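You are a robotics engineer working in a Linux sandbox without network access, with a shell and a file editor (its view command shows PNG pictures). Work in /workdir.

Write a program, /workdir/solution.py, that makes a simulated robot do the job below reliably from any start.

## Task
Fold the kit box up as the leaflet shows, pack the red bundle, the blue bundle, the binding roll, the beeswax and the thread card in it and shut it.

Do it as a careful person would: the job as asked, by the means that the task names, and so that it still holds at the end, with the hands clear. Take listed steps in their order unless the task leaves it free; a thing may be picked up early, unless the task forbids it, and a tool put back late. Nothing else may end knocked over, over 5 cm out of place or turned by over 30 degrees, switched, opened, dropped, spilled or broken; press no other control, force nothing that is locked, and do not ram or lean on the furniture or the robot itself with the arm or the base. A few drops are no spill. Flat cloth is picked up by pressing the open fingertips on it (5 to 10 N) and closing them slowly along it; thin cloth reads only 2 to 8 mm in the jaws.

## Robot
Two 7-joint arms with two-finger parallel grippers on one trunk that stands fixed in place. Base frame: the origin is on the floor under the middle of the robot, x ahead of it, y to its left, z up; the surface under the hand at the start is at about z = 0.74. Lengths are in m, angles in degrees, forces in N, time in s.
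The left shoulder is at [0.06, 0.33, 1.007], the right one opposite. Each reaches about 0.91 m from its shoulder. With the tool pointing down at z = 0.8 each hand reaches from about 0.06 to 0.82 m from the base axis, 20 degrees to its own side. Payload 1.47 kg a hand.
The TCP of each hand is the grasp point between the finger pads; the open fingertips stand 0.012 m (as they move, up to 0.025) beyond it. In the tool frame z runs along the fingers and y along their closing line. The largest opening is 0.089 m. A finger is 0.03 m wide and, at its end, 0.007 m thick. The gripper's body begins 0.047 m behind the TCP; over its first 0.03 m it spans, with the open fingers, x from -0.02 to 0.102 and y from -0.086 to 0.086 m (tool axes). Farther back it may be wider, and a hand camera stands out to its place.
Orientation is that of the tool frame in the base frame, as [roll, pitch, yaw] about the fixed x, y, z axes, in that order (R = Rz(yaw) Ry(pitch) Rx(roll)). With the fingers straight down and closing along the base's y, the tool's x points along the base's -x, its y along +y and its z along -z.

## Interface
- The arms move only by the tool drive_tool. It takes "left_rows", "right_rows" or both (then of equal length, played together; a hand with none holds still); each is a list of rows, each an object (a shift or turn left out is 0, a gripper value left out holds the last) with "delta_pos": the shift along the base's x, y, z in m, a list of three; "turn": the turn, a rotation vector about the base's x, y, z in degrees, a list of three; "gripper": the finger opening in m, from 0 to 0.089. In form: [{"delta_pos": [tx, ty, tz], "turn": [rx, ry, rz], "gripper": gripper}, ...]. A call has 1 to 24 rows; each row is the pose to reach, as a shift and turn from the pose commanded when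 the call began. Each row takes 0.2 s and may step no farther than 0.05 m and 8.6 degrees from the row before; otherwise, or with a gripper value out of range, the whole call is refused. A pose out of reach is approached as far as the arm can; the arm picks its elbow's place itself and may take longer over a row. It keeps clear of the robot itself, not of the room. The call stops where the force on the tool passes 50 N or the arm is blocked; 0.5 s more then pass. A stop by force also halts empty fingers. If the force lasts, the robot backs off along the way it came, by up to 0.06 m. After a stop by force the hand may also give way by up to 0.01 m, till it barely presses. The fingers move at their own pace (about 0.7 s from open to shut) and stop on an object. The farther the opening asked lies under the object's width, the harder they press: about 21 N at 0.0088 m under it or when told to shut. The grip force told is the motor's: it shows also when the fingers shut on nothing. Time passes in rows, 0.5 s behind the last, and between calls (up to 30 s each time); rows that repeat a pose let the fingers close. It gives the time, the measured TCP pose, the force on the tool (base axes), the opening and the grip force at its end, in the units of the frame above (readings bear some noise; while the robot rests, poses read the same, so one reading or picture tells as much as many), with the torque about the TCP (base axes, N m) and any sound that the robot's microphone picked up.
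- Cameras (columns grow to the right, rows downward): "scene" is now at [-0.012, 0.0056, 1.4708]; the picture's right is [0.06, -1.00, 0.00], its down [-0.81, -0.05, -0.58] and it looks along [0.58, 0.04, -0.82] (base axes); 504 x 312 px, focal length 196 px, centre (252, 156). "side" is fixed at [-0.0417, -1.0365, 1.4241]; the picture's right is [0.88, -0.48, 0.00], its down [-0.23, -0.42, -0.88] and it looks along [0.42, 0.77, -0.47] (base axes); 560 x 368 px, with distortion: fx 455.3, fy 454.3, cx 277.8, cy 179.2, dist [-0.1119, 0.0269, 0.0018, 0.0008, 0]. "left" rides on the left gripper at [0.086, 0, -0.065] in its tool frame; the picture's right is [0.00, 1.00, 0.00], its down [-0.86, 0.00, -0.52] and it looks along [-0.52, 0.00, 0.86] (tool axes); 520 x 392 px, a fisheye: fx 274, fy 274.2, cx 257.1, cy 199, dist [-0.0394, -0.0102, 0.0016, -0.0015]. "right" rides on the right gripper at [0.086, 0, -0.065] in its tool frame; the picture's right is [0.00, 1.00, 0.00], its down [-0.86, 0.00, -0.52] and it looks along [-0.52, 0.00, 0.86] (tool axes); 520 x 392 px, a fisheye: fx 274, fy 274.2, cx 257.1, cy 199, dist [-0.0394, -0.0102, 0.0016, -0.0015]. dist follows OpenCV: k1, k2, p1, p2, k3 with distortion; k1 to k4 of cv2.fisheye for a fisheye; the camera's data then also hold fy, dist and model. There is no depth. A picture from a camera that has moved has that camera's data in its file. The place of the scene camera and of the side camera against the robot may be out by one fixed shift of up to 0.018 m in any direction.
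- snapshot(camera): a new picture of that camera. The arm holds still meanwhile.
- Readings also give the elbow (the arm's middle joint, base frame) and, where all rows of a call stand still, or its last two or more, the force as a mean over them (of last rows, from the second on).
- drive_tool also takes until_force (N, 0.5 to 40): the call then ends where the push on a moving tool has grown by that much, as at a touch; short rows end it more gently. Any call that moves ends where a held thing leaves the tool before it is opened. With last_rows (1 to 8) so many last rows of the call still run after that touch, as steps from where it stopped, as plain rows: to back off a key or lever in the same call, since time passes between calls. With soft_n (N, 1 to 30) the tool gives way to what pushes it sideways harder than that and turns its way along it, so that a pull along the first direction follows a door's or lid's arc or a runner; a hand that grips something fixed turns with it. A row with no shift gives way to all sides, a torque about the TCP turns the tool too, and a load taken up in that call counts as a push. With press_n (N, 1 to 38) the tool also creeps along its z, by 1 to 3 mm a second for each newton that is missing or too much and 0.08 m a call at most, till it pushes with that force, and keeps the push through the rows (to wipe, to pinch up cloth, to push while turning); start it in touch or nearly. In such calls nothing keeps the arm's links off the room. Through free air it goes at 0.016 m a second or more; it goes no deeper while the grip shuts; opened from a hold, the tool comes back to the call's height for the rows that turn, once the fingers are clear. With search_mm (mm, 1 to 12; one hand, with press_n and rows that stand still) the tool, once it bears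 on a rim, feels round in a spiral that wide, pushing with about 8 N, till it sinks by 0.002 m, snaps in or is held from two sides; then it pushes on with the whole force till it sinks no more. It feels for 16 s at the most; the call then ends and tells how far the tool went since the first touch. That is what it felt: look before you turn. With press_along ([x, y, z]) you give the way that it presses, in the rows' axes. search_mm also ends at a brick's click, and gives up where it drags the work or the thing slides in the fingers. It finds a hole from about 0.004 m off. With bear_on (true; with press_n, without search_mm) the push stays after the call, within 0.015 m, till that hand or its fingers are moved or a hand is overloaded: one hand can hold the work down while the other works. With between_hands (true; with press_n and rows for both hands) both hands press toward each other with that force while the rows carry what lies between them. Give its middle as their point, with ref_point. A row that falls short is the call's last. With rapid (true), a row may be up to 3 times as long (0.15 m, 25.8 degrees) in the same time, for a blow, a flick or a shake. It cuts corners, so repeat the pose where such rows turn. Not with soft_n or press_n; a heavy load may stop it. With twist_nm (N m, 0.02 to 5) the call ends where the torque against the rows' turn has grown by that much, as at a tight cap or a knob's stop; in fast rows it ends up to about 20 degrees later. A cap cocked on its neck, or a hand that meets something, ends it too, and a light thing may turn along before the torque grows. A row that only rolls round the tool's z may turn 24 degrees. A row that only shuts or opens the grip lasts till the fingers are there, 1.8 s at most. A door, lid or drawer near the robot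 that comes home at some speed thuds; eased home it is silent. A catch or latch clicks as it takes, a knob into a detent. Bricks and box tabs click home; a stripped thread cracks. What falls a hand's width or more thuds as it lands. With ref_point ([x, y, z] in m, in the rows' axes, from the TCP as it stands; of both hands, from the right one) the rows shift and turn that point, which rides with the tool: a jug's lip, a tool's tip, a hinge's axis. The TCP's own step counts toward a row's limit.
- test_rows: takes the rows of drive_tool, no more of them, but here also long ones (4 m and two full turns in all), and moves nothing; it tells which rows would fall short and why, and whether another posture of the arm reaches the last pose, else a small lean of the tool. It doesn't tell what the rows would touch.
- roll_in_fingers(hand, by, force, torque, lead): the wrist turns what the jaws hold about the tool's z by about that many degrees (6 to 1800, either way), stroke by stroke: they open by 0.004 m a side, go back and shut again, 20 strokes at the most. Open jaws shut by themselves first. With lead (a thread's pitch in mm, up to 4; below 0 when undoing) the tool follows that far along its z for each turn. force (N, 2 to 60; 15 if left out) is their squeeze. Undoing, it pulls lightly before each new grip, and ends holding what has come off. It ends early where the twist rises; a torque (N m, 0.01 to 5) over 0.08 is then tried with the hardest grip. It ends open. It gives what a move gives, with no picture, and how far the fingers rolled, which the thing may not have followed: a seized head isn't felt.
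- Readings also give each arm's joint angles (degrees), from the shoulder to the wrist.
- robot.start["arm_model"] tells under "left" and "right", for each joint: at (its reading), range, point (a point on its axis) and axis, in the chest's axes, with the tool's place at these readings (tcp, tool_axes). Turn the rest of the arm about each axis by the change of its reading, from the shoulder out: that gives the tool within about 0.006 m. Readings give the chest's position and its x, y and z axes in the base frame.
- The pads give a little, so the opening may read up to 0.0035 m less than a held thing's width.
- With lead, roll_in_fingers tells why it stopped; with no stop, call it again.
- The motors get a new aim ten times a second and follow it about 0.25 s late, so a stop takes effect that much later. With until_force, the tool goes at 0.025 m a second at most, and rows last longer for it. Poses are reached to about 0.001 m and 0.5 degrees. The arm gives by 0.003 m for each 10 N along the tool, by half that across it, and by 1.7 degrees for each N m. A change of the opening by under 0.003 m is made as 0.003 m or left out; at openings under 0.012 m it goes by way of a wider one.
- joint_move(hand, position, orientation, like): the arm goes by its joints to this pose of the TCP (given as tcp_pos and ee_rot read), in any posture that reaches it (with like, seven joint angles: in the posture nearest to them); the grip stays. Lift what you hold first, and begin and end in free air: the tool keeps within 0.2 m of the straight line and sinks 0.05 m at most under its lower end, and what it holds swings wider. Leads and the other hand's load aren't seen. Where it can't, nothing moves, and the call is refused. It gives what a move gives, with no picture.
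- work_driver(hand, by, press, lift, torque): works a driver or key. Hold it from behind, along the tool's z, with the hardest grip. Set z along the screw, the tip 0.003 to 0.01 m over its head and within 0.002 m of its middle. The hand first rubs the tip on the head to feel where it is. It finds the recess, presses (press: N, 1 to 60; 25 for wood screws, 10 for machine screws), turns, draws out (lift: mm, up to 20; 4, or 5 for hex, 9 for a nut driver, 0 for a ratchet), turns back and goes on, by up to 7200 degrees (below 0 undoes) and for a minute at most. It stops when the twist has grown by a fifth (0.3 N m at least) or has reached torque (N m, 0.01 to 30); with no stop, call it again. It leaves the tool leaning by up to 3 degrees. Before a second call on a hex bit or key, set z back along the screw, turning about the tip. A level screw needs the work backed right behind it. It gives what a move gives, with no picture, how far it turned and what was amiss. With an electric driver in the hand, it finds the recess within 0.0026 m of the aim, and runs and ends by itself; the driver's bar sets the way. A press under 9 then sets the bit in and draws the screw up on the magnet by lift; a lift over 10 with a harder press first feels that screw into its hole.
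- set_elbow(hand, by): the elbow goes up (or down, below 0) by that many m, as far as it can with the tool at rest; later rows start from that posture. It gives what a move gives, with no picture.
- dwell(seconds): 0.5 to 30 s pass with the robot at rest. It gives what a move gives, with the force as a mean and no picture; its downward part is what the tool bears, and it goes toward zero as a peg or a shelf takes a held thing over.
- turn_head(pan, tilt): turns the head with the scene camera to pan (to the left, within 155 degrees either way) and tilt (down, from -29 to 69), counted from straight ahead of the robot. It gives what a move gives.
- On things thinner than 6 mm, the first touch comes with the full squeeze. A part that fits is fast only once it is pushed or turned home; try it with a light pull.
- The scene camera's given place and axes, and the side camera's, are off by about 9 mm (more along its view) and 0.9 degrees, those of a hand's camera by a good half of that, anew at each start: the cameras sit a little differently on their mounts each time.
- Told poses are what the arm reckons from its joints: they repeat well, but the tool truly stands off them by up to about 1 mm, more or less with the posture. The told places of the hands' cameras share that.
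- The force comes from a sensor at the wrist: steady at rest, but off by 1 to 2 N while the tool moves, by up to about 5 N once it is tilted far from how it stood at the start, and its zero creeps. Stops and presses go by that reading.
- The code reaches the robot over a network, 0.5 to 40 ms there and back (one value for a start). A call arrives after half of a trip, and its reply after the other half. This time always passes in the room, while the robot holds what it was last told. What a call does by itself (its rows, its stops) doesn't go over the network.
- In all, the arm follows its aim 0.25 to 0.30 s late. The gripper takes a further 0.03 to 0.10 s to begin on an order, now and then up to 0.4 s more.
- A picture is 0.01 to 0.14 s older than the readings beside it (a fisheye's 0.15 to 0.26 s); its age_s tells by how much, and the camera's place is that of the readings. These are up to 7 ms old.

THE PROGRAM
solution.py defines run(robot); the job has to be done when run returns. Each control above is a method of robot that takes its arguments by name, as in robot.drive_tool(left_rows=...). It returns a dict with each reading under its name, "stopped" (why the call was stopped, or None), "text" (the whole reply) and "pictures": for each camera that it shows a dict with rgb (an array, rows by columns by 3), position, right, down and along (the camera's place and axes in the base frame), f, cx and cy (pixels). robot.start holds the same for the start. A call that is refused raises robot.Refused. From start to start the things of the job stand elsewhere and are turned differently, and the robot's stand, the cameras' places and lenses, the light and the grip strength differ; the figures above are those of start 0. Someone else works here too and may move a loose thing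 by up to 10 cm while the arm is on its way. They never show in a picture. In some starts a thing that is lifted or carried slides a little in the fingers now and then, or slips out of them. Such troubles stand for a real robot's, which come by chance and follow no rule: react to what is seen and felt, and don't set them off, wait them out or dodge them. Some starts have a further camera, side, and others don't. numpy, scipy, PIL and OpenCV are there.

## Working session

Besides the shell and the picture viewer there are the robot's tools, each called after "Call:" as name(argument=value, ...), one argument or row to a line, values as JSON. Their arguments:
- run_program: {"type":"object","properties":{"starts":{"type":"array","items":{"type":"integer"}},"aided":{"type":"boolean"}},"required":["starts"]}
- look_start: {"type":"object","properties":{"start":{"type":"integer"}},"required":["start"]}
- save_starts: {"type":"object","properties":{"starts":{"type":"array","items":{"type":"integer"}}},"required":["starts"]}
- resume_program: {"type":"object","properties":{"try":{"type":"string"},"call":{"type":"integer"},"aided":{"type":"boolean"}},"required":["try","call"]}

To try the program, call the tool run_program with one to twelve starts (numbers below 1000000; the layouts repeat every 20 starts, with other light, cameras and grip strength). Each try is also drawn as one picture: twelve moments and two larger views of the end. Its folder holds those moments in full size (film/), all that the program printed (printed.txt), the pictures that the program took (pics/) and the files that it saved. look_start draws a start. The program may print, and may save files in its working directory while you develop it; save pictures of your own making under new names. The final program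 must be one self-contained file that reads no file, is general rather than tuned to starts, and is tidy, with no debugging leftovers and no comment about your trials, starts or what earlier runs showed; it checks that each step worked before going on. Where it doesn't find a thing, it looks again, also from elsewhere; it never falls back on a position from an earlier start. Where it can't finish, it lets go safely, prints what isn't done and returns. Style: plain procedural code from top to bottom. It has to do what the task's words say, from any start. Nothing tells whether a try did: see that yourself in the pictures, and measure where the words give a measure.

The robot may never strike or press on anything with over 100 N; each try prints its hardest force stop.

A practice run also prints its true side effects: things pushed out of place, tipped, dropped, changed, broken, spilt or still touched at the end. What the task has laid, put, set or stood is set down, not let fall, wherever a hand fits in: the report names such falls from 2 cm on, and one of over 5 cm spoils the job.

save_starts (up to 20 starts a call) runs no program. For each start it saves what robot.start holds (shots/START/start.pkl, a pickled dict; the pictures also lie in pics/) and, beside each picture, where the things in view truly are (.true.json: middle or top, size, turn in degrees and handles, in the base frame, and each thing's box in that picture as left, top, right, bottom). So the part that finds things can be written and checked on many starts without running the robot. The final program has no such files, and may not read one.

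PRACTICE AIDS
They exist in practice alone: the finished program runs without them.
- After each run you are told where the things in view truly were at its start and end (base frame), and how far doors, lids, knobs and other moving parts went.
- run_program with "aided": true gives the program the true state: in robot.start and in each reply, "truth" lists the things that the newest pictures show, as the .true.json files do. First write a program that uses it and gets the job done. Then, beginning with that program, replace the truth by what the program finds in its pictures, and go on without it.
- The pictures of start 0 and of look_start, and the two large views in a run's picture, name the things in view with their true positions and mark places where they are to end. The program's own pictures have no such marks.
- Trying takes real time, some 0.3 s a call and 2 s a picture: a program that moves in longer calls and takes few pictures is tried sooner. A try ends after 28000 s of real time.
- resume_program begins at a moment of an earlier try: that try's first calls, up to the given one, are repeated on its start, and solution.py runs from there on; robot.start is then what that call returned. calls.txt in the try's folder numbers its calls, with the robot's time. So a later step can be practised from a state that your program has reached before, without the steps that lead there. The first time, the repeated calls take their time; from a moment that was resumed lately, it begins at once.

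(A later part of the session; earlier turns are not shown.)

Call:
run_program(
  starts=[2000,2001,2002,2003,2004,2005,2006,2007,2008,2009],
)

```text
start 2000: the program ran to its end; ended at 1109 s after 689 calls; force stops 0; side effects: none; picture: runs/077_start2000/film.png
truly, at the start (base frame, m): kit box middle [0.439, 0.138, 0.741], turned 154.0 degrees; red bundle middle [0.43, 0.472, 0.749], turned 112.0 degrees; kit box inside top [0.439, 0.137, 0.743], turned 154.0 degrees; blue bundle middle [0.671, 0.326, 0.749], turned -91.0 degrees; binding roll middle [0.53, -0.173, 0.75], turned -59.0 degrees; beeswax middle [0.395, -0.43, 0.749], turned 24.0 degrees; thread card middle [0.744, -0.265, 0.748], turned -120.0 degrees; kit box left lid wing middle [0.431, -0.123, 0.741], turned to 0.0 degrees (shut 90.0, open 0.0); kit box lid middle [0.337, -0.075, 0.741], turned to 0.0 degrees (shut 90.0, open 0.0); kit box left back ear middle [0.491, -0.02, 0.741], turned to 0.0 degrees (shut 90.0, open 0.0); kit box lid flap middle [0.288, -0.175, 0.741], turned to 0.0 degrees (shut 90.0, open 0.0); kit box back wall middle [0.387, 0.029, 0.741], turned to -0.0 degrees (shut 90.0, open 0.0); kit box right side middle [0.335, 0.189, 0.741], turned to 0.0 degrees (shut 90.0, open 0.0); kit box right front ear middle [0.389, 0.299, 0.741], turned to -0.0 degrees (shut 90.0, open 0.0); kit box front wall middle [0.492, 0.247, 0.741], turned to -0.0 degrees (shut 90.0, open 0.0); kit box wall top middle [0.504, 0.272, 0.741], turned to -0.0 degrees (shut 90.0, open 0.0)
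truly, at the end (base frame, m): kit box middle [0.476, 0.079, 0.741], turned -178.0 degrees; red bundle middle [0.522, 0.04, 0.752], turned 92.0 degrees; kit box inside top [0.476, 0.077, 0.743], turned -178.0 degrees; blue bundle middle [0.446, 0.071, 0.752], turned 1.0 degrees; binding roll middle [0.438, 0.015, 0.753], turned -59.0 degrees; beeswax middle [0.435, 0.13, 0.752], turned 93.0 degrees; thread card middle [0.518, 0.123, 0.751], turned 2.0 degrees; kit box lid middle [0.476, 0.072, 0.79], turned to 92.2 degrees (shut 90.0, open 0.0); kit box wall top middle [0.473, 0.172, 0.79], turned to 87.1 degrees (shut 90.0, open 0.0); kit box left lid wing middle [0.564, 0.078, 0.771], turned to 87.6 degrees (shut 90.0, open 0.0); kit box left side middle [0.568, 0.082, 0.766], turned to 89.2 degrees (shut 90.0, open 0.0); kit box lid flap middle [0.473, 0.164, 0.771], turned to 87.4 degrees (shut 90.0, open 0.0); kit box left back ear middle [0.544, -0.013, 0.766], turned to 89.4 degrees (shut 90.0, open 0.0); kit box left front ear middle [0.536, 0.174, 0.766], turned to 89.6 degrees (shut 90.0, open 0.0); kit box inner wall middle [0.473, 0.168, 0.766], turned to 92.0 degrees (shut 90.0, open 0.0); kit box back wall middle [0.479, -0.019, 0.766], turned to 87.6 degrees (shut 90.0, open 0.0)
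truly, parts that move: kit box left lid wing turns from 90 (shut) to 0 (open) degrees: 0 at the start, 0 to 145.3 on the way, 87.6 at the end; kit box lid turns from 90 (shut) to 0 (open) degrees: 0 at the start, -3.1 to 92.2 on the way, 92.2 at the end; kit box left back ear turns from 90 (shut) to 0 (open) degrees: 0 at the start, -14.4 to 152.6 on the way, 89.4 at the end; kit box lid flap turns from 90 (shut) to 0 (open) degrees: 0 at the start, 0 to 124.4 on the way, 87.4 at the end; kit box back wall turns from 90 (shut) to 0 (open) degrees: -0 at the start, -0.1 to 90.5 on the way, 87.6 at the end; kit box right side turns from 90 (shut) to 0 (open) degrees: 0 at the start, 0 to 141.7 on the way, 89.2 at the end; kit box right front ear turns from 90 (shut) to 0 (open) degrees: -0 at the start, -15 to 155 on the way, 89.6 at the end; kit box front wall turns from 90 (shut) to 0 (open) degrees: -0 at the start, -0 to 91.3 on the way, 89.4 at the end
packing the binding roll: the fingers did not get hold of the binding roll
The box is folded, packed and shut.

start 2001: the program ran to its end; ended at 1114 s after 701 calls; force stops 0; side effects: none; picture: runs/077_start2001/film.png
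truly, at the start (base frame, m): kit box middle [0.568, -0.009, 0.741], turned 38.0 degrees; red bundle middle [0.636, 0.43, 0.749], turned -144.0 degrees; kit box inside top [0.567, -0.007, 0.743], turned 38.0 degrees; blue bundle middle [0.444, 0.388, 0.749], turned -17.0 degrees; binding roll middle [0.603, -0.293, 0.75], turned 92.0 degrees; beeswax middle [0.696, -0.241, 0.749], turned 93.0 degrees; thread card middle [0.553, -0.428, 0.748], turned -101.0 degrees; kit box left front ear middle [0.553, -0.176, 0.741], turned to -0.0 degrees (shut 90.0, open 0.0); kit box left side middle [0.477, -0.08, 0.741], turned to 0.0 degrees (shut 90.0, open 0.0); kit box front wall middle [0.643, -0.104, 0.741], turned to -0.0 degrees (shut 90.0, open 0.0); kit box wall top middle [0.66, -0.125, 0.741], turned to -0.0 degrees (shut 90.0, open 0.0); kit box lid middle [0.422, 0.177, 0.741], turned to 0.0 degrees (shut 90.0, open 0.0); kit box inner wall middle [0.676, -0.146, 0.741], turned to 0.0 degrees (shut 90.0, open 0.0); kit box back wall middle [0.494, 0.086, 0.741], turned to -0.0 degrees (shut 90.0, open 0.0); kit box left lid wing middle [0.337, 0.115, 0.741], turned to 0.0 degrees (shut 90.0, open 0.0); kit box right lid wing middle [0.503, 0.245, 0.741], turned to 0.0 degrees (shut 90.0, open 0.0)
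truly, at the end (base frame, m): kit box middle [0.494, -0.082, 0.741], turned -3.0 degrees; red bundle middle [0.542, -0.043, 0.752], turned 88.0 degrees; kit box inside top [0.494, -0.08, 0.743], turned -3.0 degrees; blue bundle middle [0.468, -0.075, 0.752], turned -2.0 degrees; binding roll middle [0.457, -0.016, 0.753], turned 176.0 degrees; beeswax middle [0.454, -0.126, 0.752], turned -152.0 degrees; thread card middle [0.537, -0.129, 0.751], turned -2.0 degrees; kit box lid middle [0.495, -0.075, 0.79], turned to 92.6 degrees (shut 90.0, open 0.0); kit box wall top middle [0.49, -0.176, 0.79], turned to 87.2 degrees (shut 90.0, open 0.0); kit box right lid wing middle [0.582, -0.082, 0.771], turned to 87.7 degrees (shut 90.0, open 0.0); kit box right side middle [0.586, -0.086, 0.766], turned to 89.2 degrees (shut 90.0, open 0.0); kit box lid flap middle [0.49, -0.167, 0.77], turned to 87.0 degrees (shut 90.0, open 0.0); kit box right back ear middle [0.563, 0.008, 0.766], turned to 89.4 degrees (shut 90.0, open 0.0); kit box right front ear middle [0.553, -0.178, 0.766], turned to 89.6 degrees (shut 90.0, open 0.0); kit box inner wall middle [0.49, -0.172, 0.766], turned to 91.9 degrees (shut 90.0, open 0.0); kit box back wall middle [0.499, 0.016, 0.766], turned to 87.4 degrees (shut 90.0, open 0.0)
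truly, parts that move: kit box left front ear turns from 90 (shut) to 0 (open) degrees: -0 at the start, -14.4 to 156.7 on the way, 89.6 at the end; kit box left side turns from 90 (shut) to 0 (open) degrees: 0 at the start, 0 to 141.4 on the way, 89.2 at the end; kit box front wall turns from 90 (shut) to 0 (open) degrees: -0 at the start, -0 to 90.8 on the way, 89.4 at the end; kit box wall top turns from 90 (shut) to 0 (open) degrees: -0 at the start, -0.1 to 88.7 on the way, 87.2 at the end; kit box lid turns from 90 (shut) to 0 (open) degrees: 0 at the start, -3.2 to 92.6 on the way, 92.6 at the end; kit box inner wall turns from 90 (shut) to 0 (open) degrees: 0 at the start, 0 to 125 on the way, 91.9 at the end; kit box back wall turns from 90 (shut) to 0 (open) degrees: -0 at the start, -0.9 to 90.5 on the way, 87.4 at the end; kit box left lid wing turns from 90 (shut) to 0 (open) degrees: 0 at the start, 0 to 148.7 on the way, 88 at the end
packing the beeswax: the beeswax slipped out of the fingers
The box is folded, packed and shut.

start 2002: the program ran to its end; ended at 1012 s after 629 calls; force stops 0; side effects: none; picture: runs/077_start2002/film.png
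truly, at the start (base frame, m): kit box middle [0.559, 0.081, 0.741], turned -166.0 degrees; red bundle middle [0.57, 0.393, 0.749], turned -4.0 degrees; kit box inside top [0.559, 0.08, 0.743], turned -166.0 degrees; blue bundle middle [0.592, 0.522, 0.749], turned -22.0 degrees; binding roll middle [0.641, -0.359, 0.75], turned 85.0 degrees; beeswax middle [0.864, -0.249, 0.749], turned 14.0 degrees; thread card middle [0.492, -0.399, 0.748], turned 71.0 degrees; kit box right front ear middle [0.417, 0.172, 0.741], turned to -0.0 degrees (shut 90.0, open 0.0); kit box wall top middle [0.523, 0.225, 0.741], turned to -0.0 degrees (shut 90.0, open 0.0); kit box inner wall middle [0.517, 0.251, 0.741], turned to 0.0 degrees (shut 90.0, open 0.0); kit box front wall middle [0.53, 0.198, 0.741], turned to -0.0 degrees (shut 90.0, open 0.0); kit box right lid wing middle [0.514, -0.177, 0.741], turned to 0.0 degrees (shut 90.0, open 0.0); kit box right side middle [0.447, 0.053, 0.741], turned to 0.0 degrees (shut 90.0, open 0.0); kit box right back ear middle [0.476, -0.063, 0.741], turned to 0.0 degrees (shut 90.0, open 0.0); kit box left front ear middle [0.641, 0.228, 0.741], turned to -0.0 degrees (shut 90.0, open 0.0); kit box lid middle [0.616, -0.148, 0.741], turned to 0.0 degrees (shut 90.0, open 0.0)
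truly, at the end (base frame, m): kit box middle [0.544, 0.083, 0.741], turned -176.0 degrees; red bundle middle [0.591, 0.046, 0.752], turned -85.0 degrees; kit box inside top [0.544, 0.082, 0.743], turned -176.0 degrees; blue bundle middle [0.513, 0.075, 0.752], turned 4.0 degrees; binding roll middle [0.507, 0.021, 0.753], turned 179.0 degrees; beeswax middle [0.5, 0.133, 0.752], turned 92.0 degrees; thread card middle [0.584, 0.129, 0.751], turned -176.0 degrees; kit box lid middle [0.544, 0.076, 0.789], turned to 92.7 degrees (shut 90.0, open 0.0); kit box wall top middle [0.537, 0.177, 0.79], turned to 87.6 degrees (shut 90.0, open 0.0); kit box left lid wing middle [0.632, 0.086, 0.771], turned to 87.7 degrees (shut 90.0, open 0.0); kit box left side middle [0.635, 0.09, 0.766], turned to 89.2 degrees (shut 90.0, open 0.0); kit box lid flap middle [0.538, 0.168, 0.77], turned to 86.9 degrees (shut 90.0, open 0.0); kit box left back ear middle [0.615, -0.005, 0.766], turned to 89.4 degrees (shut 90.0, open 0.0); kit box left front ear middle [0.6, 0.181, 0.766], turned to 89.6 degrees (shut 90.0, open 0.0); kit box inner wall middle [0.538, 0.173, 0.766], turned to 91.6 degrees (shut 90.0, open 0.0); kit box back wall middle [0.55, -0.014, 0.766], turned to 87.4 degrees (shut 90.0, open 0.0)
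truly, parts that move: kit box right front ear turns from 90 (shut) to 0 (open) degrees: -0 at the start, -14.1 to 154.8 on the way, 89.6 at the end; kit box wall top turns from 90 (shut) to 0 (open) degrees: -0 at the start, -0 to 89.1 on the way, 87.6 at the end; kit box inner wall turns from 90 (shut) to 0 (open) degrees: 0 at the start, 0 to 125.3 on the way, 91.6 at the end; kit box front wall turns from 90 (shut) to 0 (open) degrees: -0 at the start, -0 to 90.6 on the way, 89.4 at the end; kit box right lid wing turns from 90 (shut) to 0 (open) degrees: 0 at the start, 0 to 150.3 on the way, 88.6 at the end; kit box right side turns from 90 (shut) to 0 (open) degrees: 0 at the start, 0 to 141.3 on the way, 89.2 at the end; kit box right back ear turns from 90 (shut) to 0 (open) degrees: 0 at the start, -14 to 153.9 on the way, 89.4 at the end; kit box left front ear turns from 90 (shut) to 0 (open) degrees: -0 at the start, -12.2 to 151.3 on the way, 89.6 at the end
packing the beeswax: the fingers did not get hold of the beeswax
The box is folded, packed and shut.

start 2003: the program ran to its end; ended at 1004 s after 623 calls; force stops 0; side effects: none; picture: runs/077_start2003/film.png
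truly, at the start (base frame, m): kit box middle [0.403, 0.081, 0.741], turned 179.0 degrees; red bundle middle [0.421, 0.422, 0.749], turned -9.0 degrees; kit box inside top [0.403, 0.08, 0.743], turned 179.0 degrees; blue bundle middle [0.439, 0.321, 0.749], turned 22.0 degrees; binding roll middle [0.597, -0.494, 0.75], turned 24.0 degrees; beeswax middle [0.319, -0.338, 0.749], turned -94.0 degrees; thread card middle [0.418, -0.518, 0.748], turned 160.0 degrees; kit box front wall middle [0.405, 0.202, 0.741], turned to -0.0 degrees (shut 90.0, open 0.0); kit box left side middle [0.519, 0.079, 0.741], turned to 0.0 degrees (shut 90.0, open 0.0); kit box left front ear middle [0.521, 0.202, 0.741], turned to -0.0 degrees (shut 90.0, open 0.0); kit box wall top middle [0.406, 0.23, 0.741], turned to -0.0 degrees (shut 90.0, open 0.0); kit box inner wall middle [0.406, 0.256, 0.741], turned to 0.0 degrees (shut 90.0, open 0.0); kit box lid flap middle [0.397, -0.266, 0.741], turned to 0.0 degrees (shut 90.0, open 0.0); kit box right side middle [0.288, 0.084, 0.741], turned to 0.0 degrees (shut 90.0, open 0.0); kit box right front ear middle [0.29, 0.206, 0.741], turned to -0.0 degrees (shut 90.0, open 0.0); kit box back wall middle [0.401, -0.039, 0.741], turned to -0.0 degrees (shut 90.0, open 0.0)
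truly, at the end (base frame, m): kit box middle [0.473, 0.082, 0.741], turned -177.0 degrees; red bundle middle [0.518, 0.039, 0.752], turned -88.0 degrees; kit box inside top [0.473, 0.081, 0.743], turned -177.0 degrees; blue bundle middle [0.442, 0.074, 0.752], turned 3.0 degrees; binding roll middle [0.434, 0.019, 0.753], turned 133.0 degrees; beeswax middle [0.428, 0.13, 0.752], turned -28.0 degrees; thread card middle [0.512, 0.127, 0.751], turned -177.0 degrees; kit box lid middle [0.473, 0.075, 0.789], turned to 92.6 degrees (shut 90.0, open 0.0); kit box wall top middle [0.469, 0.176, 0.79], turned to 87.3 degrees (shut 90.0, open 0.0); kit box left lid wing middle [0.561, 0.082, 0.771], turned to 87.7 degrees (shut 90.0, open 0.0); kit box left side middle [0.564, 0.086, 0.766], turned to 89.2 degrees (shut 90.0, open 0.0); kit box lid flap middle [0.469, 0.167, 0.77], turned to 87.0 degrees (shut 90.0, open 0.0); kit box left back ear middle [0.542, -0.008, 0.766], turned to 89.4 degrees (shut 90.0, open 0.0); kit box left front ear middle [0.531, 0.178, 0.766], turned to 89.6 degrees (shut 90.0, open 0.0); kit box inner wall middle [0.469, 0.172, 0.766], turned to 91.8 degrees (shut 90.0, open 0.0); kit box back wall middle [0.477, -0.015, 0.766], turned to 87.4 degrees (shut 90.0, open 0.0)
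truly, parts that move: kit box front wall turns from 90 (shut) to 0 (open) degrees: -0 at the start, -0 to 90.8 on the way, 89.4 at the end; kit box left side turns from 90 (shut) to 0 (open) degrees: 0 at the start, 0 to 139.1 on the way, 89.2 at the end; kit box left front ear turns from 90 (shut) to 0 (open) degrees: -0 at the start, -9.6 to 152.5 on the way, 89.6 at the end; kit box wall top turns from 90 (shut) to 0 (open) degrees: -0 at the start, -0.1 to 88.7 on the way, 87.3 at the end; kit box inner wall turns from 90 (shut) to 0 (open) degrees: 0 at the start, 0 to 123.8 on the way, 91.8 at the end; kit box lid flap turns from 90 (shut) to 0 (open) degrees: 0 at the start, 0 to 122.9 on the way, 87 at the end; kit box right side turns from 90 (shut) to 0 (open) degrees: 0 at the start, 0 to 143.8 on the way, 89.2 at the end; kit box right front ear turns from 90 (shut) to 0 (open) degrees: -0 at the start, -21.4 to 154 on the way, 89.6 at the end
The box is folded, packed and shut.

start 2004: the program ran to its end; ended at 1125 s after 708 calls; force stops 0; side effects: none; picture: runs/077_start2004/film.png
truly, at the start (base frame, m): kit box middle [0.366, 0.139, 0.741], turned 167.0 degrees; red bundle middle [0.416, 0.407, 0.749], turned 90.0 degrees; kit box inside top [0.365, 0.138, 0.743], turned 167.0 degrees; blue bundle middle [0.382, 0.614, 0.749], turned -32.0 degrees; binding roll middle [0.591, -0.324, 0.75], turned 148.0 degrees; beeswax middle [0.458, -0.312, 0.749], turned 80.0 degrees; thread card middle [0.604, -0.141, 0.748], turned 168.0 degrees; kit box left lid wing middle [0.413, -0.118, 0.741], turned to 0.0 degrees (shut 90.0, open 0.0); kit box left back ear middle [0.45, -0.005, 0.741], turned to 0.0 degrees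 (shut 90.0, open 0.0); kit box lid middle [0.311, -0.091, 0.741], turned to 0.0 degrees (shut 90.0, open 0.0); kit box lid flap middle [0.285, -0.199, 0.741], turned to 0.0 degrees (shut 90.0, open 0.0); kit box front wall middle [0.394, 0.257, 0.741], turned to -0.0 degrees (shut 90.0, open 0.0); kit box wall top middle [0.4, 0.283, 0.741], turned to -0.0 degrees (shut 90.0, open 0.0); kit box inner wall middle [0.406, 0.309, 0.741], turned to 0.0 degrees (shut 90.0, open 0.0); kit box back wall middle [0.338, 0.022, 0.741], turned to -0.0 degrees (shut 90.0, open 0.0); kit box right front ear middle [0.282, 0.285, 0.741], turned to -0.0 degrees (shut 90.0, open 0.0)
truly, at the end (base frame, m): kit box middle [0.447, 0.082, 0.741], turned -178.0 degrees; red bundle middle [0.492, 0.042, 0.752], turned 92.0 degrees; kit box inside top [0.447, 0.08, 0.743], turned -178.0 degrees; blue bundle middle [0.416, 0.072, 0.752], turned 2.0 degrees; binding roll middle [0.408, 0.018, 0.753], turned -122.0 degrees; beeswax middle [0.403, 0.131, 0.752], turned 152.0 degrees; thread card middle [0.488, 0.124, 0.751], turned -178.0 degrees; kit box lid middle [0.448, 0.075, 0.789], turned to 92.9 degrees (shut 90.0, open 0.0); kit box wall top middle [0.443, 0.175, 0.79], turned to 87.6 degrees (shut 90.0, open 0.0); kit box left lid wing middle [0.535, 0.081, 0.77], turned to 87.7 degrees (shut 90.0, open 0.0); kit box left side middle [0.539, 0.085, 0.766], turned to 89.3 degrees (shut 90.0, open 0.0); kit box left back ear middle [0.516, -0.009, 0.766], turned to 89.7 degrees (shut 90.0, open 0.0); kit box lid flap middle [0.444, 0.167, 0.768], turned to 86.8 degrees (shut 90.0, open 0.0); kit box left front ear middle [0.506, 0.178, 0.766], turned to 89.6 degrees (shut 90.0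, open 0.0); kit box inner wall middle [0.444, 0.171, 0.766], turned to 91.5 degrees (shut 90.0, open 0.0); kit box back wall middle [0.451, -0.016, 0.766], turned to 87.6 degrees (shut 90.0, open 0.0)
truly, parts that move: kit box left lid wing turns from 90 (shut) to 0 (open) degrees: 0 at the start, 0 to 143.9 on the way, 87.7 at the end; kit box left back ear turns from 90 (shut) to 0 (open) degrees: 0 at the start, -12.8 to 152.9 on the way, 89.7 at the end; kit box lid turns from 90 (shut) to 0 (open) degrees: 0 at the start, -3 to 92.9 on the way, 92.9 at the end; kit box lid flap turns from 90 (shut) to 0 (open) degrees: 0 at the start, 0 to 127 on the way, 86.8 at the end; kit box front wall turns from 90 (shut) to 0 (open) degrees: -0 at the start, -0 to 91.5 on the way, 89.4 at the end; kit box wall top turns from 90 (shut) to 0 (open) degrees: -0 at the start, -0.1 to 88.9 on the way, 87.6 at the end; kit box inner wall turns from 90 (shut) to 0 (open) degrees: 0 at the start, 0 to 124.1 on the way, 91.5 at the end; kit box back wall turns from 90 (shut) to 0 (open) degrees: -0 at the start, -0.1 to 90.5 on the way, 87.6 at the end
the far side: the fingers did not get hold of the beeswax
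The box is folded, packed and shut.

start 2005: the program ran to its end; ended at 1099 s after 701 calls; force stops 0; side effects: none; picture: runs/077_start2005/film.png
truly, at the start (base frame, m): kit box middle [0.594, 0.081, 0.741], turned 177.0 degrees; red bundle middle [0.464, 0.498, 0.749], turned 72.0 degrees; kit box inside top [0.594, 0.079, 0.743], turned 177.0 degrees; blue bundle middle [0.49, 0.363, 0.749], turned 59.0 degrees; binding roll middle [0.677, -0.331, 0.75], turned -136.0 degrees; beeswax middle [0.854, -0.22, 0.749], turned 29.0 degrees; thread card middle [0.431, -0.249, 0.748], turned 107.0 degrees; kit box right lid wing middle [0.474, -0.152, 0.741], turned to 0.0 degrees (shut 90.0, open 0.0); kit box right front ear middle [0.486, 0.21, 0.741], turned to -0.0 degrees (shut 90.0, open 0.0); kit box right side middle [0.478, 0.088, 0.741], turned to 0.0 degrees (shut 90.0, open 0.0); kit box lid middle [0.58, -0.155, 0.741], turned to 0.0 degrees (shut 90.0, open 0.0); kit box right back ear middle [0.472, -0.032, 0.741], turned to 0.0 degrees (shut 90.0, open 0.0); kit box lid flap middle [0.574, -0.266, 0.741], turned to 0.0 degrees (shut 90.0, open 0.0); kit box front wall middle [0.601, 0.201, 0.741], turned to -0.0 degrees (shut 90.0, open 0.0); kit box wall top middle [0.603, 0.229, 0.741], turned to -0.0 degrees (shut 90.0, open 0.0); kit box inner wall middle [0.604, 0.256, 0.741], turned to 0.0 degrees (shut 90.0, open 0.0)
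truly, at the end (base frame, m): kit box middle [0.547, 0.078, 0.741], turned -179.0 degrees; red bundle middle [0.593, 0.035, 0.752], turned -88.0 degrees; kit box inside top [0.547, 0.076, 0.743], turned -179.0 degrees; blue bundle middle [0.517, 0.07, 0.752], turned 1.0 degrees; binding roll middle [0.508, 0.016, 0.753], turned -52.0 degrees; beeswax middle [0.506, 0.128, 0.752], turned 91.0 degrees; thread card middle [0.59, 0.122, 0.751], turned -179.0 degrees; kit box lid middle [0.547, 0.071, 0.787], turned to 94.1 degrees (shut 90.0, open 0.0); kit box wall top middle [0.545, 0.171, 0.79], turned to 87.4 degrees (shut 90.0, open 0.0); kit box left lid wing middle [0.635, 0.076, 0.768], turned to 88.1 degrees (shut 90.0, open 0.0); kit box left side middle [0.639, 0.08, 0.766], turned to 89.5 degrees (shut 90.0, open 0.0); kit box left back ear middle [0.614, -0.014, 0.766], turned to 89.4 degrees (shut 90.0, open 0.0); kit box left front ear middle [0.607, 0.173, 0.766], turned to 89.6 degrees (shut 90.0, open 0.0); kit box inner wall middle [0.545, 0.167, 0.766], turned to 91.7 degrees (shut 90.0, open 0.0); kit box lid flap middle [0.545, 0.163, 0.765], turned to 85.6 degrees (shut 90.0, open 0.0); kit box back wall middle [0.55, -0.02, 0.766], turned to 87.5 degrees (shut 90.0, open 0.0)
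truly, parts that move: kit box right lid wing turns from 90 (shut) to 0 (open) degrees: 0 at the start, 0 to 150.7 on the way, 88.8 at the end; kit box right front ear turns from 90 (shut) to 0 (open) degrees: -0 at the start, -21.8 to 155.7 on the way, 89.6 at the end; kit box right side turns from 90 (shut) to 0 (open) degrees: 0 at the start, 0 to 143.9 on the way, 89.5 at the end; kit box lid turns from 90 (shut) to 0 (open) degrees: 0 at the start, -2.9 to 94.1 on the way, 94.1 at the end; kit box right back ear turns from 90 (shut) to 0 (open) degrees: 0 at the start, -21.8 to 154.1 on the way, 89.4 at the end; kit box lid flap turns from 90 (shut) to 0 (open) degrees: 0 at the start, 0 to 122.3 on the way, 85.6 at the end; kit box front wall turns from 90 (shut) to 0 (open) degrees: -0 at the start, -0 to 91.2 on the way, 89.4 at the end; kit box wall top turns from 90 (shut) to 0 (open) degrees: -0 at the start, -0.1 to 88.9 on the way, 87.4 at the end
the far side: the fingers did not get hold of the binding roll
The box is folded, packed and shut.

start 2006: the program ran to its end; ended at 1375 s after 888 calls; force stops 0; side effects: none; picture: runs/077_start2006/film.png
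truly, at the start (base frame, m): kit box middle [0.466, 0.225, 0.741], turned -152.0 degrees; red bundle middle [0.392, 0.666, 0.749], turned -61.0 degrees; kit box inside top [0.467, 0.224, 0.743], turned -152.0 degrees; blue bundle middle [0.6, 0.601, 0.749], turned 127.0 degrees; binding roll middle [0.33, -0.188, 0.75], turned -45.0 degrees; beeswax middle [0.514, -0.268, 0.749], turned 108.0 degrees; thread card middle [0.434, -0.164, 0.748], turned 135.0 degrees; kit box left front ear middle [0.511, 0.388, 0.741], turned to -0.0 degrees (shut 90.0, open 0.0); kit box inner wall middle [0.384, 0.38, 0.741], turned to 0.0 degrees (shut 90.0, open 0.0); kit box wall top middle [0.397, 0.356, 0.741], turned to -0.0 degrees (shut 90.0, open 0.0); kit box front wall middle [0.41, 0.332, 0.741], turned to -0.0 degrees (shut 90.0, open 0.0); kit box right lid wing middle [0.485, -0.036, 0.741], turned to 0.0 degrees (shut 90.0, open 0.0); kit box right back ear middle [0.421, 0.065, 0.741], turned to 0.0 degrees (shut 90.0, open 0.0); kit box lid middle [0.577, 0.017, 0.741], turned to 0.0 degrees (shut 90.0, open 0.0); kit box left side middle [0.569, 0.279, 0.741], turned to 0.0 degrees (shut 90.0, open 0.0); kit box back wall middle [0.523, 0.119, 0.741], turned to -0.0 degrees (shut 90.0, open 0.0)
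truly, at the end (base frame, m): kit box middle [0.482, 0.082, 0.741], turned -176.0 degrees; red bundle middle [0.529, 0.043, 0.752], turned 95.0 degrees; kit box inside top [0.482, 0.08, 0.743], turned -176.0 degrees; blue bundle middle [0.451, 0.072, 0.752], turned -175.0 degrees; binding roll middle [0.445, 0.015, 0.753], turned 13.0 degrees; beeswax middle [0.436, 0.127, 0.752], turned -146.0 degrees; thread card middle [0.52, 0.126, 0.751], turned -175.0 degrees; kit box lid middle [0.482, 0.075, 0.79], turned to 92.6 degrees (shut 90.0, open 0.0); kit box wall top middle [0.475, 0.175, 0.79], turned to 86.8 degrees (shut 90.0, open 0.0); kit box left lid wing middle [0.569, 0.085, 0.771], turned to 87.7 degrees (shut 90.0, open 0.0); kit box left side middle [0.573, 0.089, 0.766], turned to 89.2 degrees (shut 90.0, open 0.0); kit box lid flap middle [0.475, 0.167, 0.77], turned to 87.0 degrees (shut 90.0, open 0.0); kit box left front ear middle [0.537, 0.18, 0.766], turned to 89.6 degrees (shut 90.0, open 0.0); kit box left back ear middle [0.553, -0.006, 0.766], turned to 89.4 degrees (shut 90.0, open 0.0); kit box inner wall middle [0.475, 0.171, 0.766], turned to 92.4 degrees (shut 90.0, open 0.0); kit box front wall middle [0.475, 0.179, 0.766], turned to 89.4 degrees (shut 90.0, open 0.0)
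truly, parts that move: kit box left front ear turns from 90 (shut) to 0 (open) degrees: -0 at the start, -11.3 to 153.1 on the way, 89.6 at the end; kit box inner wall turns from 90 (shut) to 0 (open) degrees: 0 at the start, 0 to 124.3 on the way, 92.4 at the end; kit box wall top turns from 90 (shut) to 0 (open) degrees: -0 at the start, -0 to 88.1 on the way, 86.8 at the end; kit box front wall turns from 90 (shut) to 0 (open) degrees: -0 at the start, -0 to 90.8 on the way, 89.4 at the end; kit box right lid wing turns from 90 (shut) to 0 (open) degrees: 0 at the start, 0 to 151.2 on the way, 88.8 at the end; kit box right back ear turns from 90 (shut) to 0 (open) degrees: 0 at the start, -20.8 to 153.5 on the way, 89.4 at the end; kit box lid turns from 90 (shut) to 0 (open) degrees: 0 at the start, -3.2 to 92.6 on the way, 92.6 at the end; kit box left side turns from 90 (shut) to 0 (open) degrees: 0 at the start, 0 to 139.9 on the way, 89.2 at the end
the near side: the finger missed the edge of the near side
the near side: the finger slipped off the near side
the near side: the finger slipped off the near side
packing the red bundle: the red bundle slipped out of the fingers
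The box is folded, packed and shut.

start 2007: the program ran to its end; ended at 1160 s after 752 calls; force stops 0; side effects: none; picture: runs/077_start2007/film.png
truly, at the start (base frame, m): kit box middle [0.529, 0.083, 0.741], turned 175.0 degrees; red bundle middle [0.501, 0.399, 0.749], turned -146.0 degrees; kit box inside top [0.529, 0.082, 0.743], turned 175.0 degrees; blue bundle middle [0.635, 0.437, 0.749], turned 118.0 degrees; binding roll middle [0.395, -0.362, 0.75], turned 82.0 degrees; beeswax middle [0.474, -0.441, 0.749], turned 81.0 degrees; thread card middle [0.532, -0.327, 0.748], turned 94.0 degrees; kit box right lid wing middle [0.403, -0.146, 0.741], turned to 0.0 degrees (shut 90.0, open 0.0); kit box lid middle [0.509, -0.152, 0.741], turned to 0.0 degrees (shut 90.0, open 0.0); kit box lid flap middle [0.499, -0.263, 0.741], turned to 0.0 degrees (shut 90.0, open 0.0); kit box right back ear middle [0.404, -0.026, 0.741], turned to 0.0 degrees (shut 90.0, open 0.0); kit box back wall middle [0.519, -0.037, 0.741], turned to -0.0 degrees (shut 90.0, open 0.0); kit box left lid wing middle [0.614, -0.164, 0.741], turned to 0.0 degrees (shut 90.0, open 0.0); kit box right front ear middle [0.425, 0.215, 0.741], turned to -0.0 degrees (shut 90.0, open 0.0); kit box right side middle [0.414, 0.093, 0.741], turned to 0.0 degrees (shut 90.0, open 0.0); kit box front wall middle [0.54, 0.204, 0.741], turned to -0.0 degrees (shut 90.0, open 0.0)
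truly, at the end (base frame, m): kit box middle [0.503, 0.09, 0.741], turned 179.0 degrees; red bundle middle [0.545, 0.051, 0.752], turned 89.0 degrees; kit box inside top [0.503, 0.088, 0.743], turned 179.0 degrees; blue bundle middle [0.47, 0.084, 0.752], turned 179.0 degrees; binding roll middle [0.461, 0.031, 0.753], turned 171.0 degrees; beeswax middle [0.462, 0.143, 0.752], turned 149.0 degrees; thread card middle [0.545, 0.133, 0.751], turned 179.0 degrees; kit box lid middle [0.503, 0.083, 0.791], turned to 91.6 degrees (shut 90.0, open 0.0); kit box left lid wing middle [0.59, 0.085, 0.772], turned to 87.6 degrees (shut 90.0, open 0.0); kit box wall top middle [0.504, 0.184, 0.79], turned to 87.5 degrees (shut 90.0, open 0.0); kit box left side middle [0.595, 0.089, 0.766], turned to 89.1 degrees (shut 90.0, open 0.0); kit box lid flap middle [0.504, 0.175, 0.773], turned to 87.8 degrees (shut 90.0, open 0.0); kit box left front ear middle [0.567, 0.182, 0.766], turned to 89.6 degrees (shut 90.0, open 0.0); kit box left back ear middle [0.566, -0.004, 0.766], turned to 89.4 degrees (shut 90.0, open 0.0); kit box inner wall middle [0.504, 0.18, 0.766], turned to 91.6 degrees (shut 90.0, open 0.0); kit box front wall middle [0.504, 0.187, 0.766], turned to 89.4 degrees (shut 90.0, open 0.0)
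truly, parts that move: kit box right lid wing turns from 90 (shut) to 0 (open) degrees: 0 at the start, 0 to 149.4 on the way, 88.4 at the end; kit box lid turns from 90 (shut) to 0 (open) degrees: 0 at the start, -3.3 to 91.6 on the way, 91.6 at the end; kit box lid flap turns from 90 (shut) to 0 (open) degrees: 0 at the start, 0 to 122.4 on the way, 87.8 at the end; kit box right back ear turns from 90 (shut) to 0 (open) degrees: 0 at the start, -22.4 to 152.8 on the way, 89.4 at the end; kit box back wall turns from 90 (shut) to 0 (open) degrees: -0 at the start, -0.5 to 90.5 on the way, 87.3 at the end; kit box left lid wing turns from 90 (shut) to 0 (open) degrees: 0 at the start, 0 to 143.4 on the way, 87.6 at the end; kit box right front ear turns from 90 (shut) to 0 (open) degrees: -0 at the start, -22.5 to 155.1 on the way, 89.6 at the end; kit box right side turns from 90 (shut) to 0 (open) degrees: 0 at the start, 0 to 144.2 on the way, 89.1 at the end
the near side: the finger slipped off the near side
the near side: the finger slipped off the near side
The box is folded, packed and shut.

start 2008: the program ran to its end; ended at 1193 s after 761 calls; force stops 0; side effects: none; picture: runs/077_start2008/film.png
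truly, at the start (base frame, m): kit box middle [0.589, 0.131, 0.741], turned -180.0 degrees; red bundle middle [0.573, 0.458, 0.749], turned -143.0 degrees; kit box inside top [0.589, 0.129, 0.743], turned -180.0 degrees; blue bundle middle [0.826, 0.417, 0.749], turned 6.0 degrees; binding roll middle [0.455, -0.244, 0.75], turned -176.0 degrees; beeswax middle [0.623, -0.311, 0.749], turned 102.0 degrees; thread card middle [0.447, -0.364, 0.748], turned -27.0 degrees; kit box right front ear middle [0.472, 0.252, 0.741], turned to -0.0 degrees (shut 90.0, open 0.0); kit box right side middle [0.473, 0.13, 0.741], turned to 0.0 degrees (shut 90.0, open 0.0); kit box front wall middle [0.588, 0.252, 0.741], turned to -0.0 degrees (shut 90.0, open 0.0); kit box wall top middle [0.588, 0.279, 0.741], turned to -0.0 degrees (shut 90.0, open 0.0); kit box inner wall middle [0.587, 0.306, 0.741], turned to 0.0 degrees (shut 90.0, open 0.0); kit box right lid wing middle [0.485, -0.109, 0.741], turned to 0.0 degrees (shut 90.0, open 0.0); kit box right back ear middle [0.474, 0.01, 0.741], turned to 0.0 degrees (shut 90.0, open 0.0); kit box lid middle [0.591, -0.105, 0.741], turned to 0.0 degrees (shut 90.0, open 0.0); kit box left front ear middle [0.703, 0.254, 0.741], turned to -0.0 degrees (shut 90.0, open 0.0)
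truly, at the end (base frame, m): kit box middle [0.555, 0.084, 0.741], turned -178.0 degrees; red bundle middle [0.598, 0.047, 0.752], turned 92.0 degrees; kit box inside top [0.555, 0.083, 0.743], turned -178.0 degrees; blue bundle middle [0.523, 0.077, 0.752], turned 2.0 degrees; binding roll middle [0.514, 0.022, 0.753], turned -89.0 degrees; beeswax middle [0.509, 0.134, 0.752], turned -148.0 degrees; thread card middle [0.596, 0.131, 0.751], turned 2.0 degrees; kit box lid middle [0.555, 0.077, 0.791], turned to 91.9 degrees (shut 90.0, open 0.0); kit box left lid wing middle [0.642, 0.083, 0.772], turned to 87.6 degrees (shut 90.0, open 0.0); kit box wall top middle [0.552, 0.178, 0.79], turned to 86.8 degrees (shut 90.0, open 0.0); kit box left side middle [0.646, 0.087, 0.766], turned to 89.1 degrees (shut 90.0, open 0.0); kit box lid flap middle [0.552, 0.17, 0.773], turned to 87.6 degrees (shut 90.0, open 0.0); kit box left back ear middle [0.622, -0.007, 0.766], turned to 89.4 degrees (shut 90.0, open 0.0); kit box left front ear middle [0.615, 0.18, 0.766], turned to 89.6 degrees (shut 90.0, open 0.0); kit box inner wall middle [0.552, 0.174, 0.766], turned to 92.3 degrees (shut 90.0, open 0.0); kit box back wall middle [0.557, -0.013, 0.766], turned to 87.3 degrees (shut 90.0, open 0.0)
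truly, parts that move: kit box right front ear turns from 90 (shut) to 0 (open) degrees: -0 at the start, -14.1 to 154.5 on the way, 89.6 at the end; kit box right side turns from 90 (shut) to 0 (open) degrees: 0 at the start, 0 to 141.3 on the way, 89.1 at the end; kit box front wall turns from 90 (shut) to 0 (open) degrees: -0 at the start, -0 to 90.6 on the way, 89.4 at the end; kit box wall top turns from 90 (shut) to 0 (open) degrees: -0 at the start, -0.1 to 88.3 on the way, 86.8 at the end; kit box inner wall turns from 90 (shut) to 0 (open) degrees: 0 at the start, 0 to 124.9 on the way, 92.3 at the end; kit box right lid wing turns from 90 (shut) to 0 (open) degrees: 0 at the start, 0 to 148.1 on the way, 87.7 at the end; kit box right back ear turns from 90 (shut) to 0 (open) degrees: 0 at the start, -14 to 152.3 on the way, 89.4 at the end; kit box lid turns from 90 (shut) to 0 (open) degrees: 0 at the start, -3.3 to 91.9 on the way, 91.9 at the end
the near side: the finger slipped off the near side
packing the beeswax: the beeswax is not where it was
The box is folded, packed and shut.

start 2009: the program ran to its end; ended at 997 s after 627 calls; force stops 0; side effects: none; picture: runs/077_start2009/film.png
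truly, at the start (base frame, m): kit box middle [0.427, 0.109, 0.741], turned -178.0 degrees; red bundle middle [0.385, 0.39, 0.749], turned 115.0 degrees; kit box inside top [0.427, 0.107, 0.743], turned -178.0 degrees; blue bundle middle [0.536, 0.391, 0.749], turned -58.0 degrees; binding roll middle [0.49, -0.332, 0.75], turned 164.0 degrees; beeswax middle [0.638, -0.173, 0.749], turned -67.0 degrees; thread card middle [0.71, -0.168, 0.748], turned -169.0 degrees; kit box inner wall middle [0.421, 0.284, 0.741], turned to 0.0 degrees (shut 90.0, open 0.0); kit box wall top middle [0.422, 0.257, 0.741], turned to -0.0 degrees (shut 90.0, open 0.0); kit box front wall middle [0.423, 0.229, 0.741], turned to -0.0 degrees (shut 90.0, open 0.0); kit box left front ear middle [0.539, 0.235, 0.741], turned to -0.0 degrees (shut 90.0, open 0.0); kit box lid middle [0.436, -0.127, 0.741], turned to 0.0 degrees (shut 90.0, open 0.0); kit box left lid wing middle [0.541, -0.127, 0.741], turned to 0.0 degrees (shut 90.0, open 0.0); kit box back wall middle [0.432, -0.012, 0.741], turned to -0.0 degrees (shut 90.0, open 0.0); kit box lid flap middle [0.439, -0.238, 0.741], turned to 0.0 degrees (shut 90.0, open 0.0); kit box right front ear middle [0.308, 0.227, 0.741], turned to -0.0 degrees (shut 90.0, open 0.0)
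truly, at the end (base frame, m): kit box middle [0.478, 0.074, 0.741], turned -177.0 degrees; red bundle middle [0.527, 0.033, 0.752], turned 93.0 degrees; kit box inside top [0.479, 0.072, 0.743], turned -177.0 degrees; blue bundle middle [0.448, 0.064, 0.752], turned 2.0 degrees; binding roll middle [0.442, 0.01, 0.753], turned -109.0 degrees; beeswax middle [0.437, 0.124, 0.752], turned 33.0 degrees; thread card middle [0.52, 0.117, 0.751], turned -178.0 degrees; kit box lid middle [0.479, 0.067, 0.79], turned to 91.9 degrees (shut 90.0, open 0.0); kit box left lid wing middle [0.566, 0.074, 0.771], turned to 87.6 degrees (shut 90.0, open 0.0); kit box wall top middle [0.474, 0.167, 0.79], turned to 86.9 degrees (shut 90.0, open 0.0); kit box left side middle [0.57, 0.078, 0.766], turned to 89.1 degrees (shut 90.0, open 0.0); kit box lid flap middle [0.474, 0.159, 0.771], turned to 87.7 degrees (shut 90.0, open 0.0); kit box left back ear middle [0.548, -0.017, 0.766], turned to 89.6 degrees (shut 90.0, open 0.0); kit box left front ear middle [0.537, 0.17, 0.766], turned to 89.6 degrees (shut 90.0, open 0.0); kit box inner wall middle [0.474, 0.163, 0.766], turned to 92.2 degrees (shut 90.0, open 0.0); kit box back wall middle [0.483, -0.024, 0.766], turned to 87.8 degrees (shut 90.0, open 0.0)
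truly, parts that move: kit box inner wall turns from 90 (shut) to 0 (open) degrees: 0 at the start, 0 to 124.1 on the way, 92.2 at the end; kit box wall top turns from 90 (shut) to 0 (open) degrees: -0 at the start, -0 to 88.5 on the way, 86.9 at the end; kit box front wall turns from 90 (shut) to 0 (open) degrees: -0 at the start, -0 to 91 on the way, 89.4 at the end; kit box left front ear turns from 90 (shut) to 0 (open) degrees: -0 at the start, -9.1 to 152.6 on the way, 89.6 at the end; kit box lid turns from 90 (shut) to 0 (open) degrees: 0 at the start, -3.1 to 91.9 on the way, 91.9 at the end; kit box left lid wing turns from 90 (shut) to 0 (open) degrees: 0 at the start, 0 to 147.5 on the way, 87.6 at the end; kit box back wall turns from 90 (shut) to 0 (open) degrees: -0 at the start, -0.5 to 90.5 on the way, 87.8 at the end; kit box lid flap turns from 90 (shut) to 0 (open) degrees: 0 at the start, 0 to 124.2 on the way, 87.7 at the end
The box is folded, packed and shut.
```

View /workdir/runs/077_start2006/film.png

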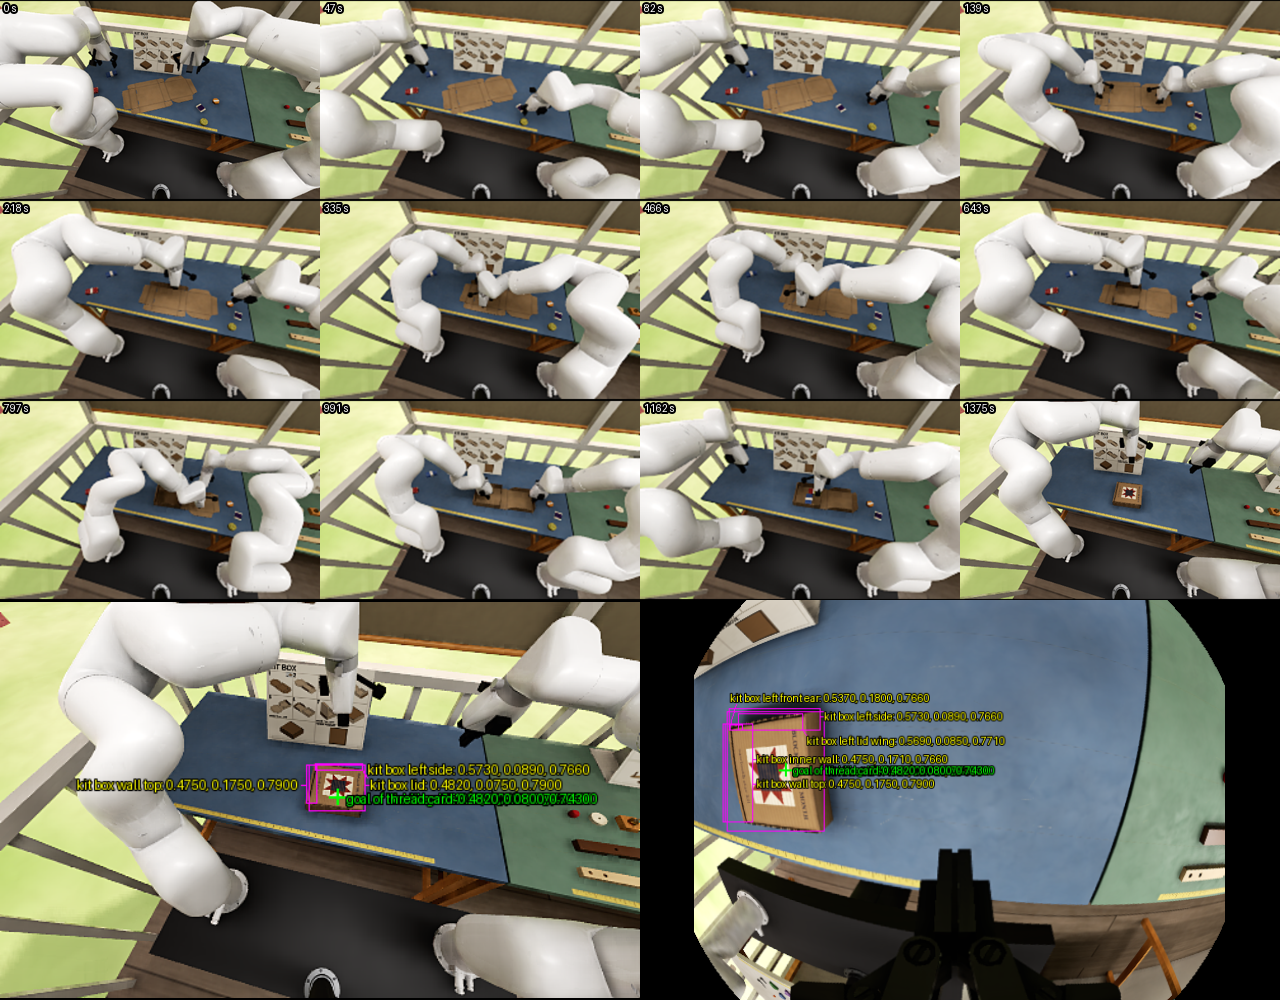

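```bash
cd /workdir && for d in runs/0[5-7]*_start*; do [ -f $d/log.txt ] || continue; awk -v d=$(basename $d) '/^2 the near side/{f=1;next} /^3 /{f=0} f && /preload|lifted|slipped|missed/{print d, $0}' $d/log.txt; done | cut -c1-130 | tr -s ' ' > /tmp/near.txt; wc -l /tmp/near.txt; grep -c slipped /tmp/near.txt; grep -c missed /tmp/near.txt; grep -c lifted /tmp/near.txt; grep -E "slipped|missed" /tmp/near.txt | cut -d' ' -f1 | uniq -c
```

```text
320 /tmp/near.txt
6
0
54
      1 066_start200
      1 070_start303
      1 070_start311
      1 074_start1004
      1 074_start1008
      1 075_start1115
```

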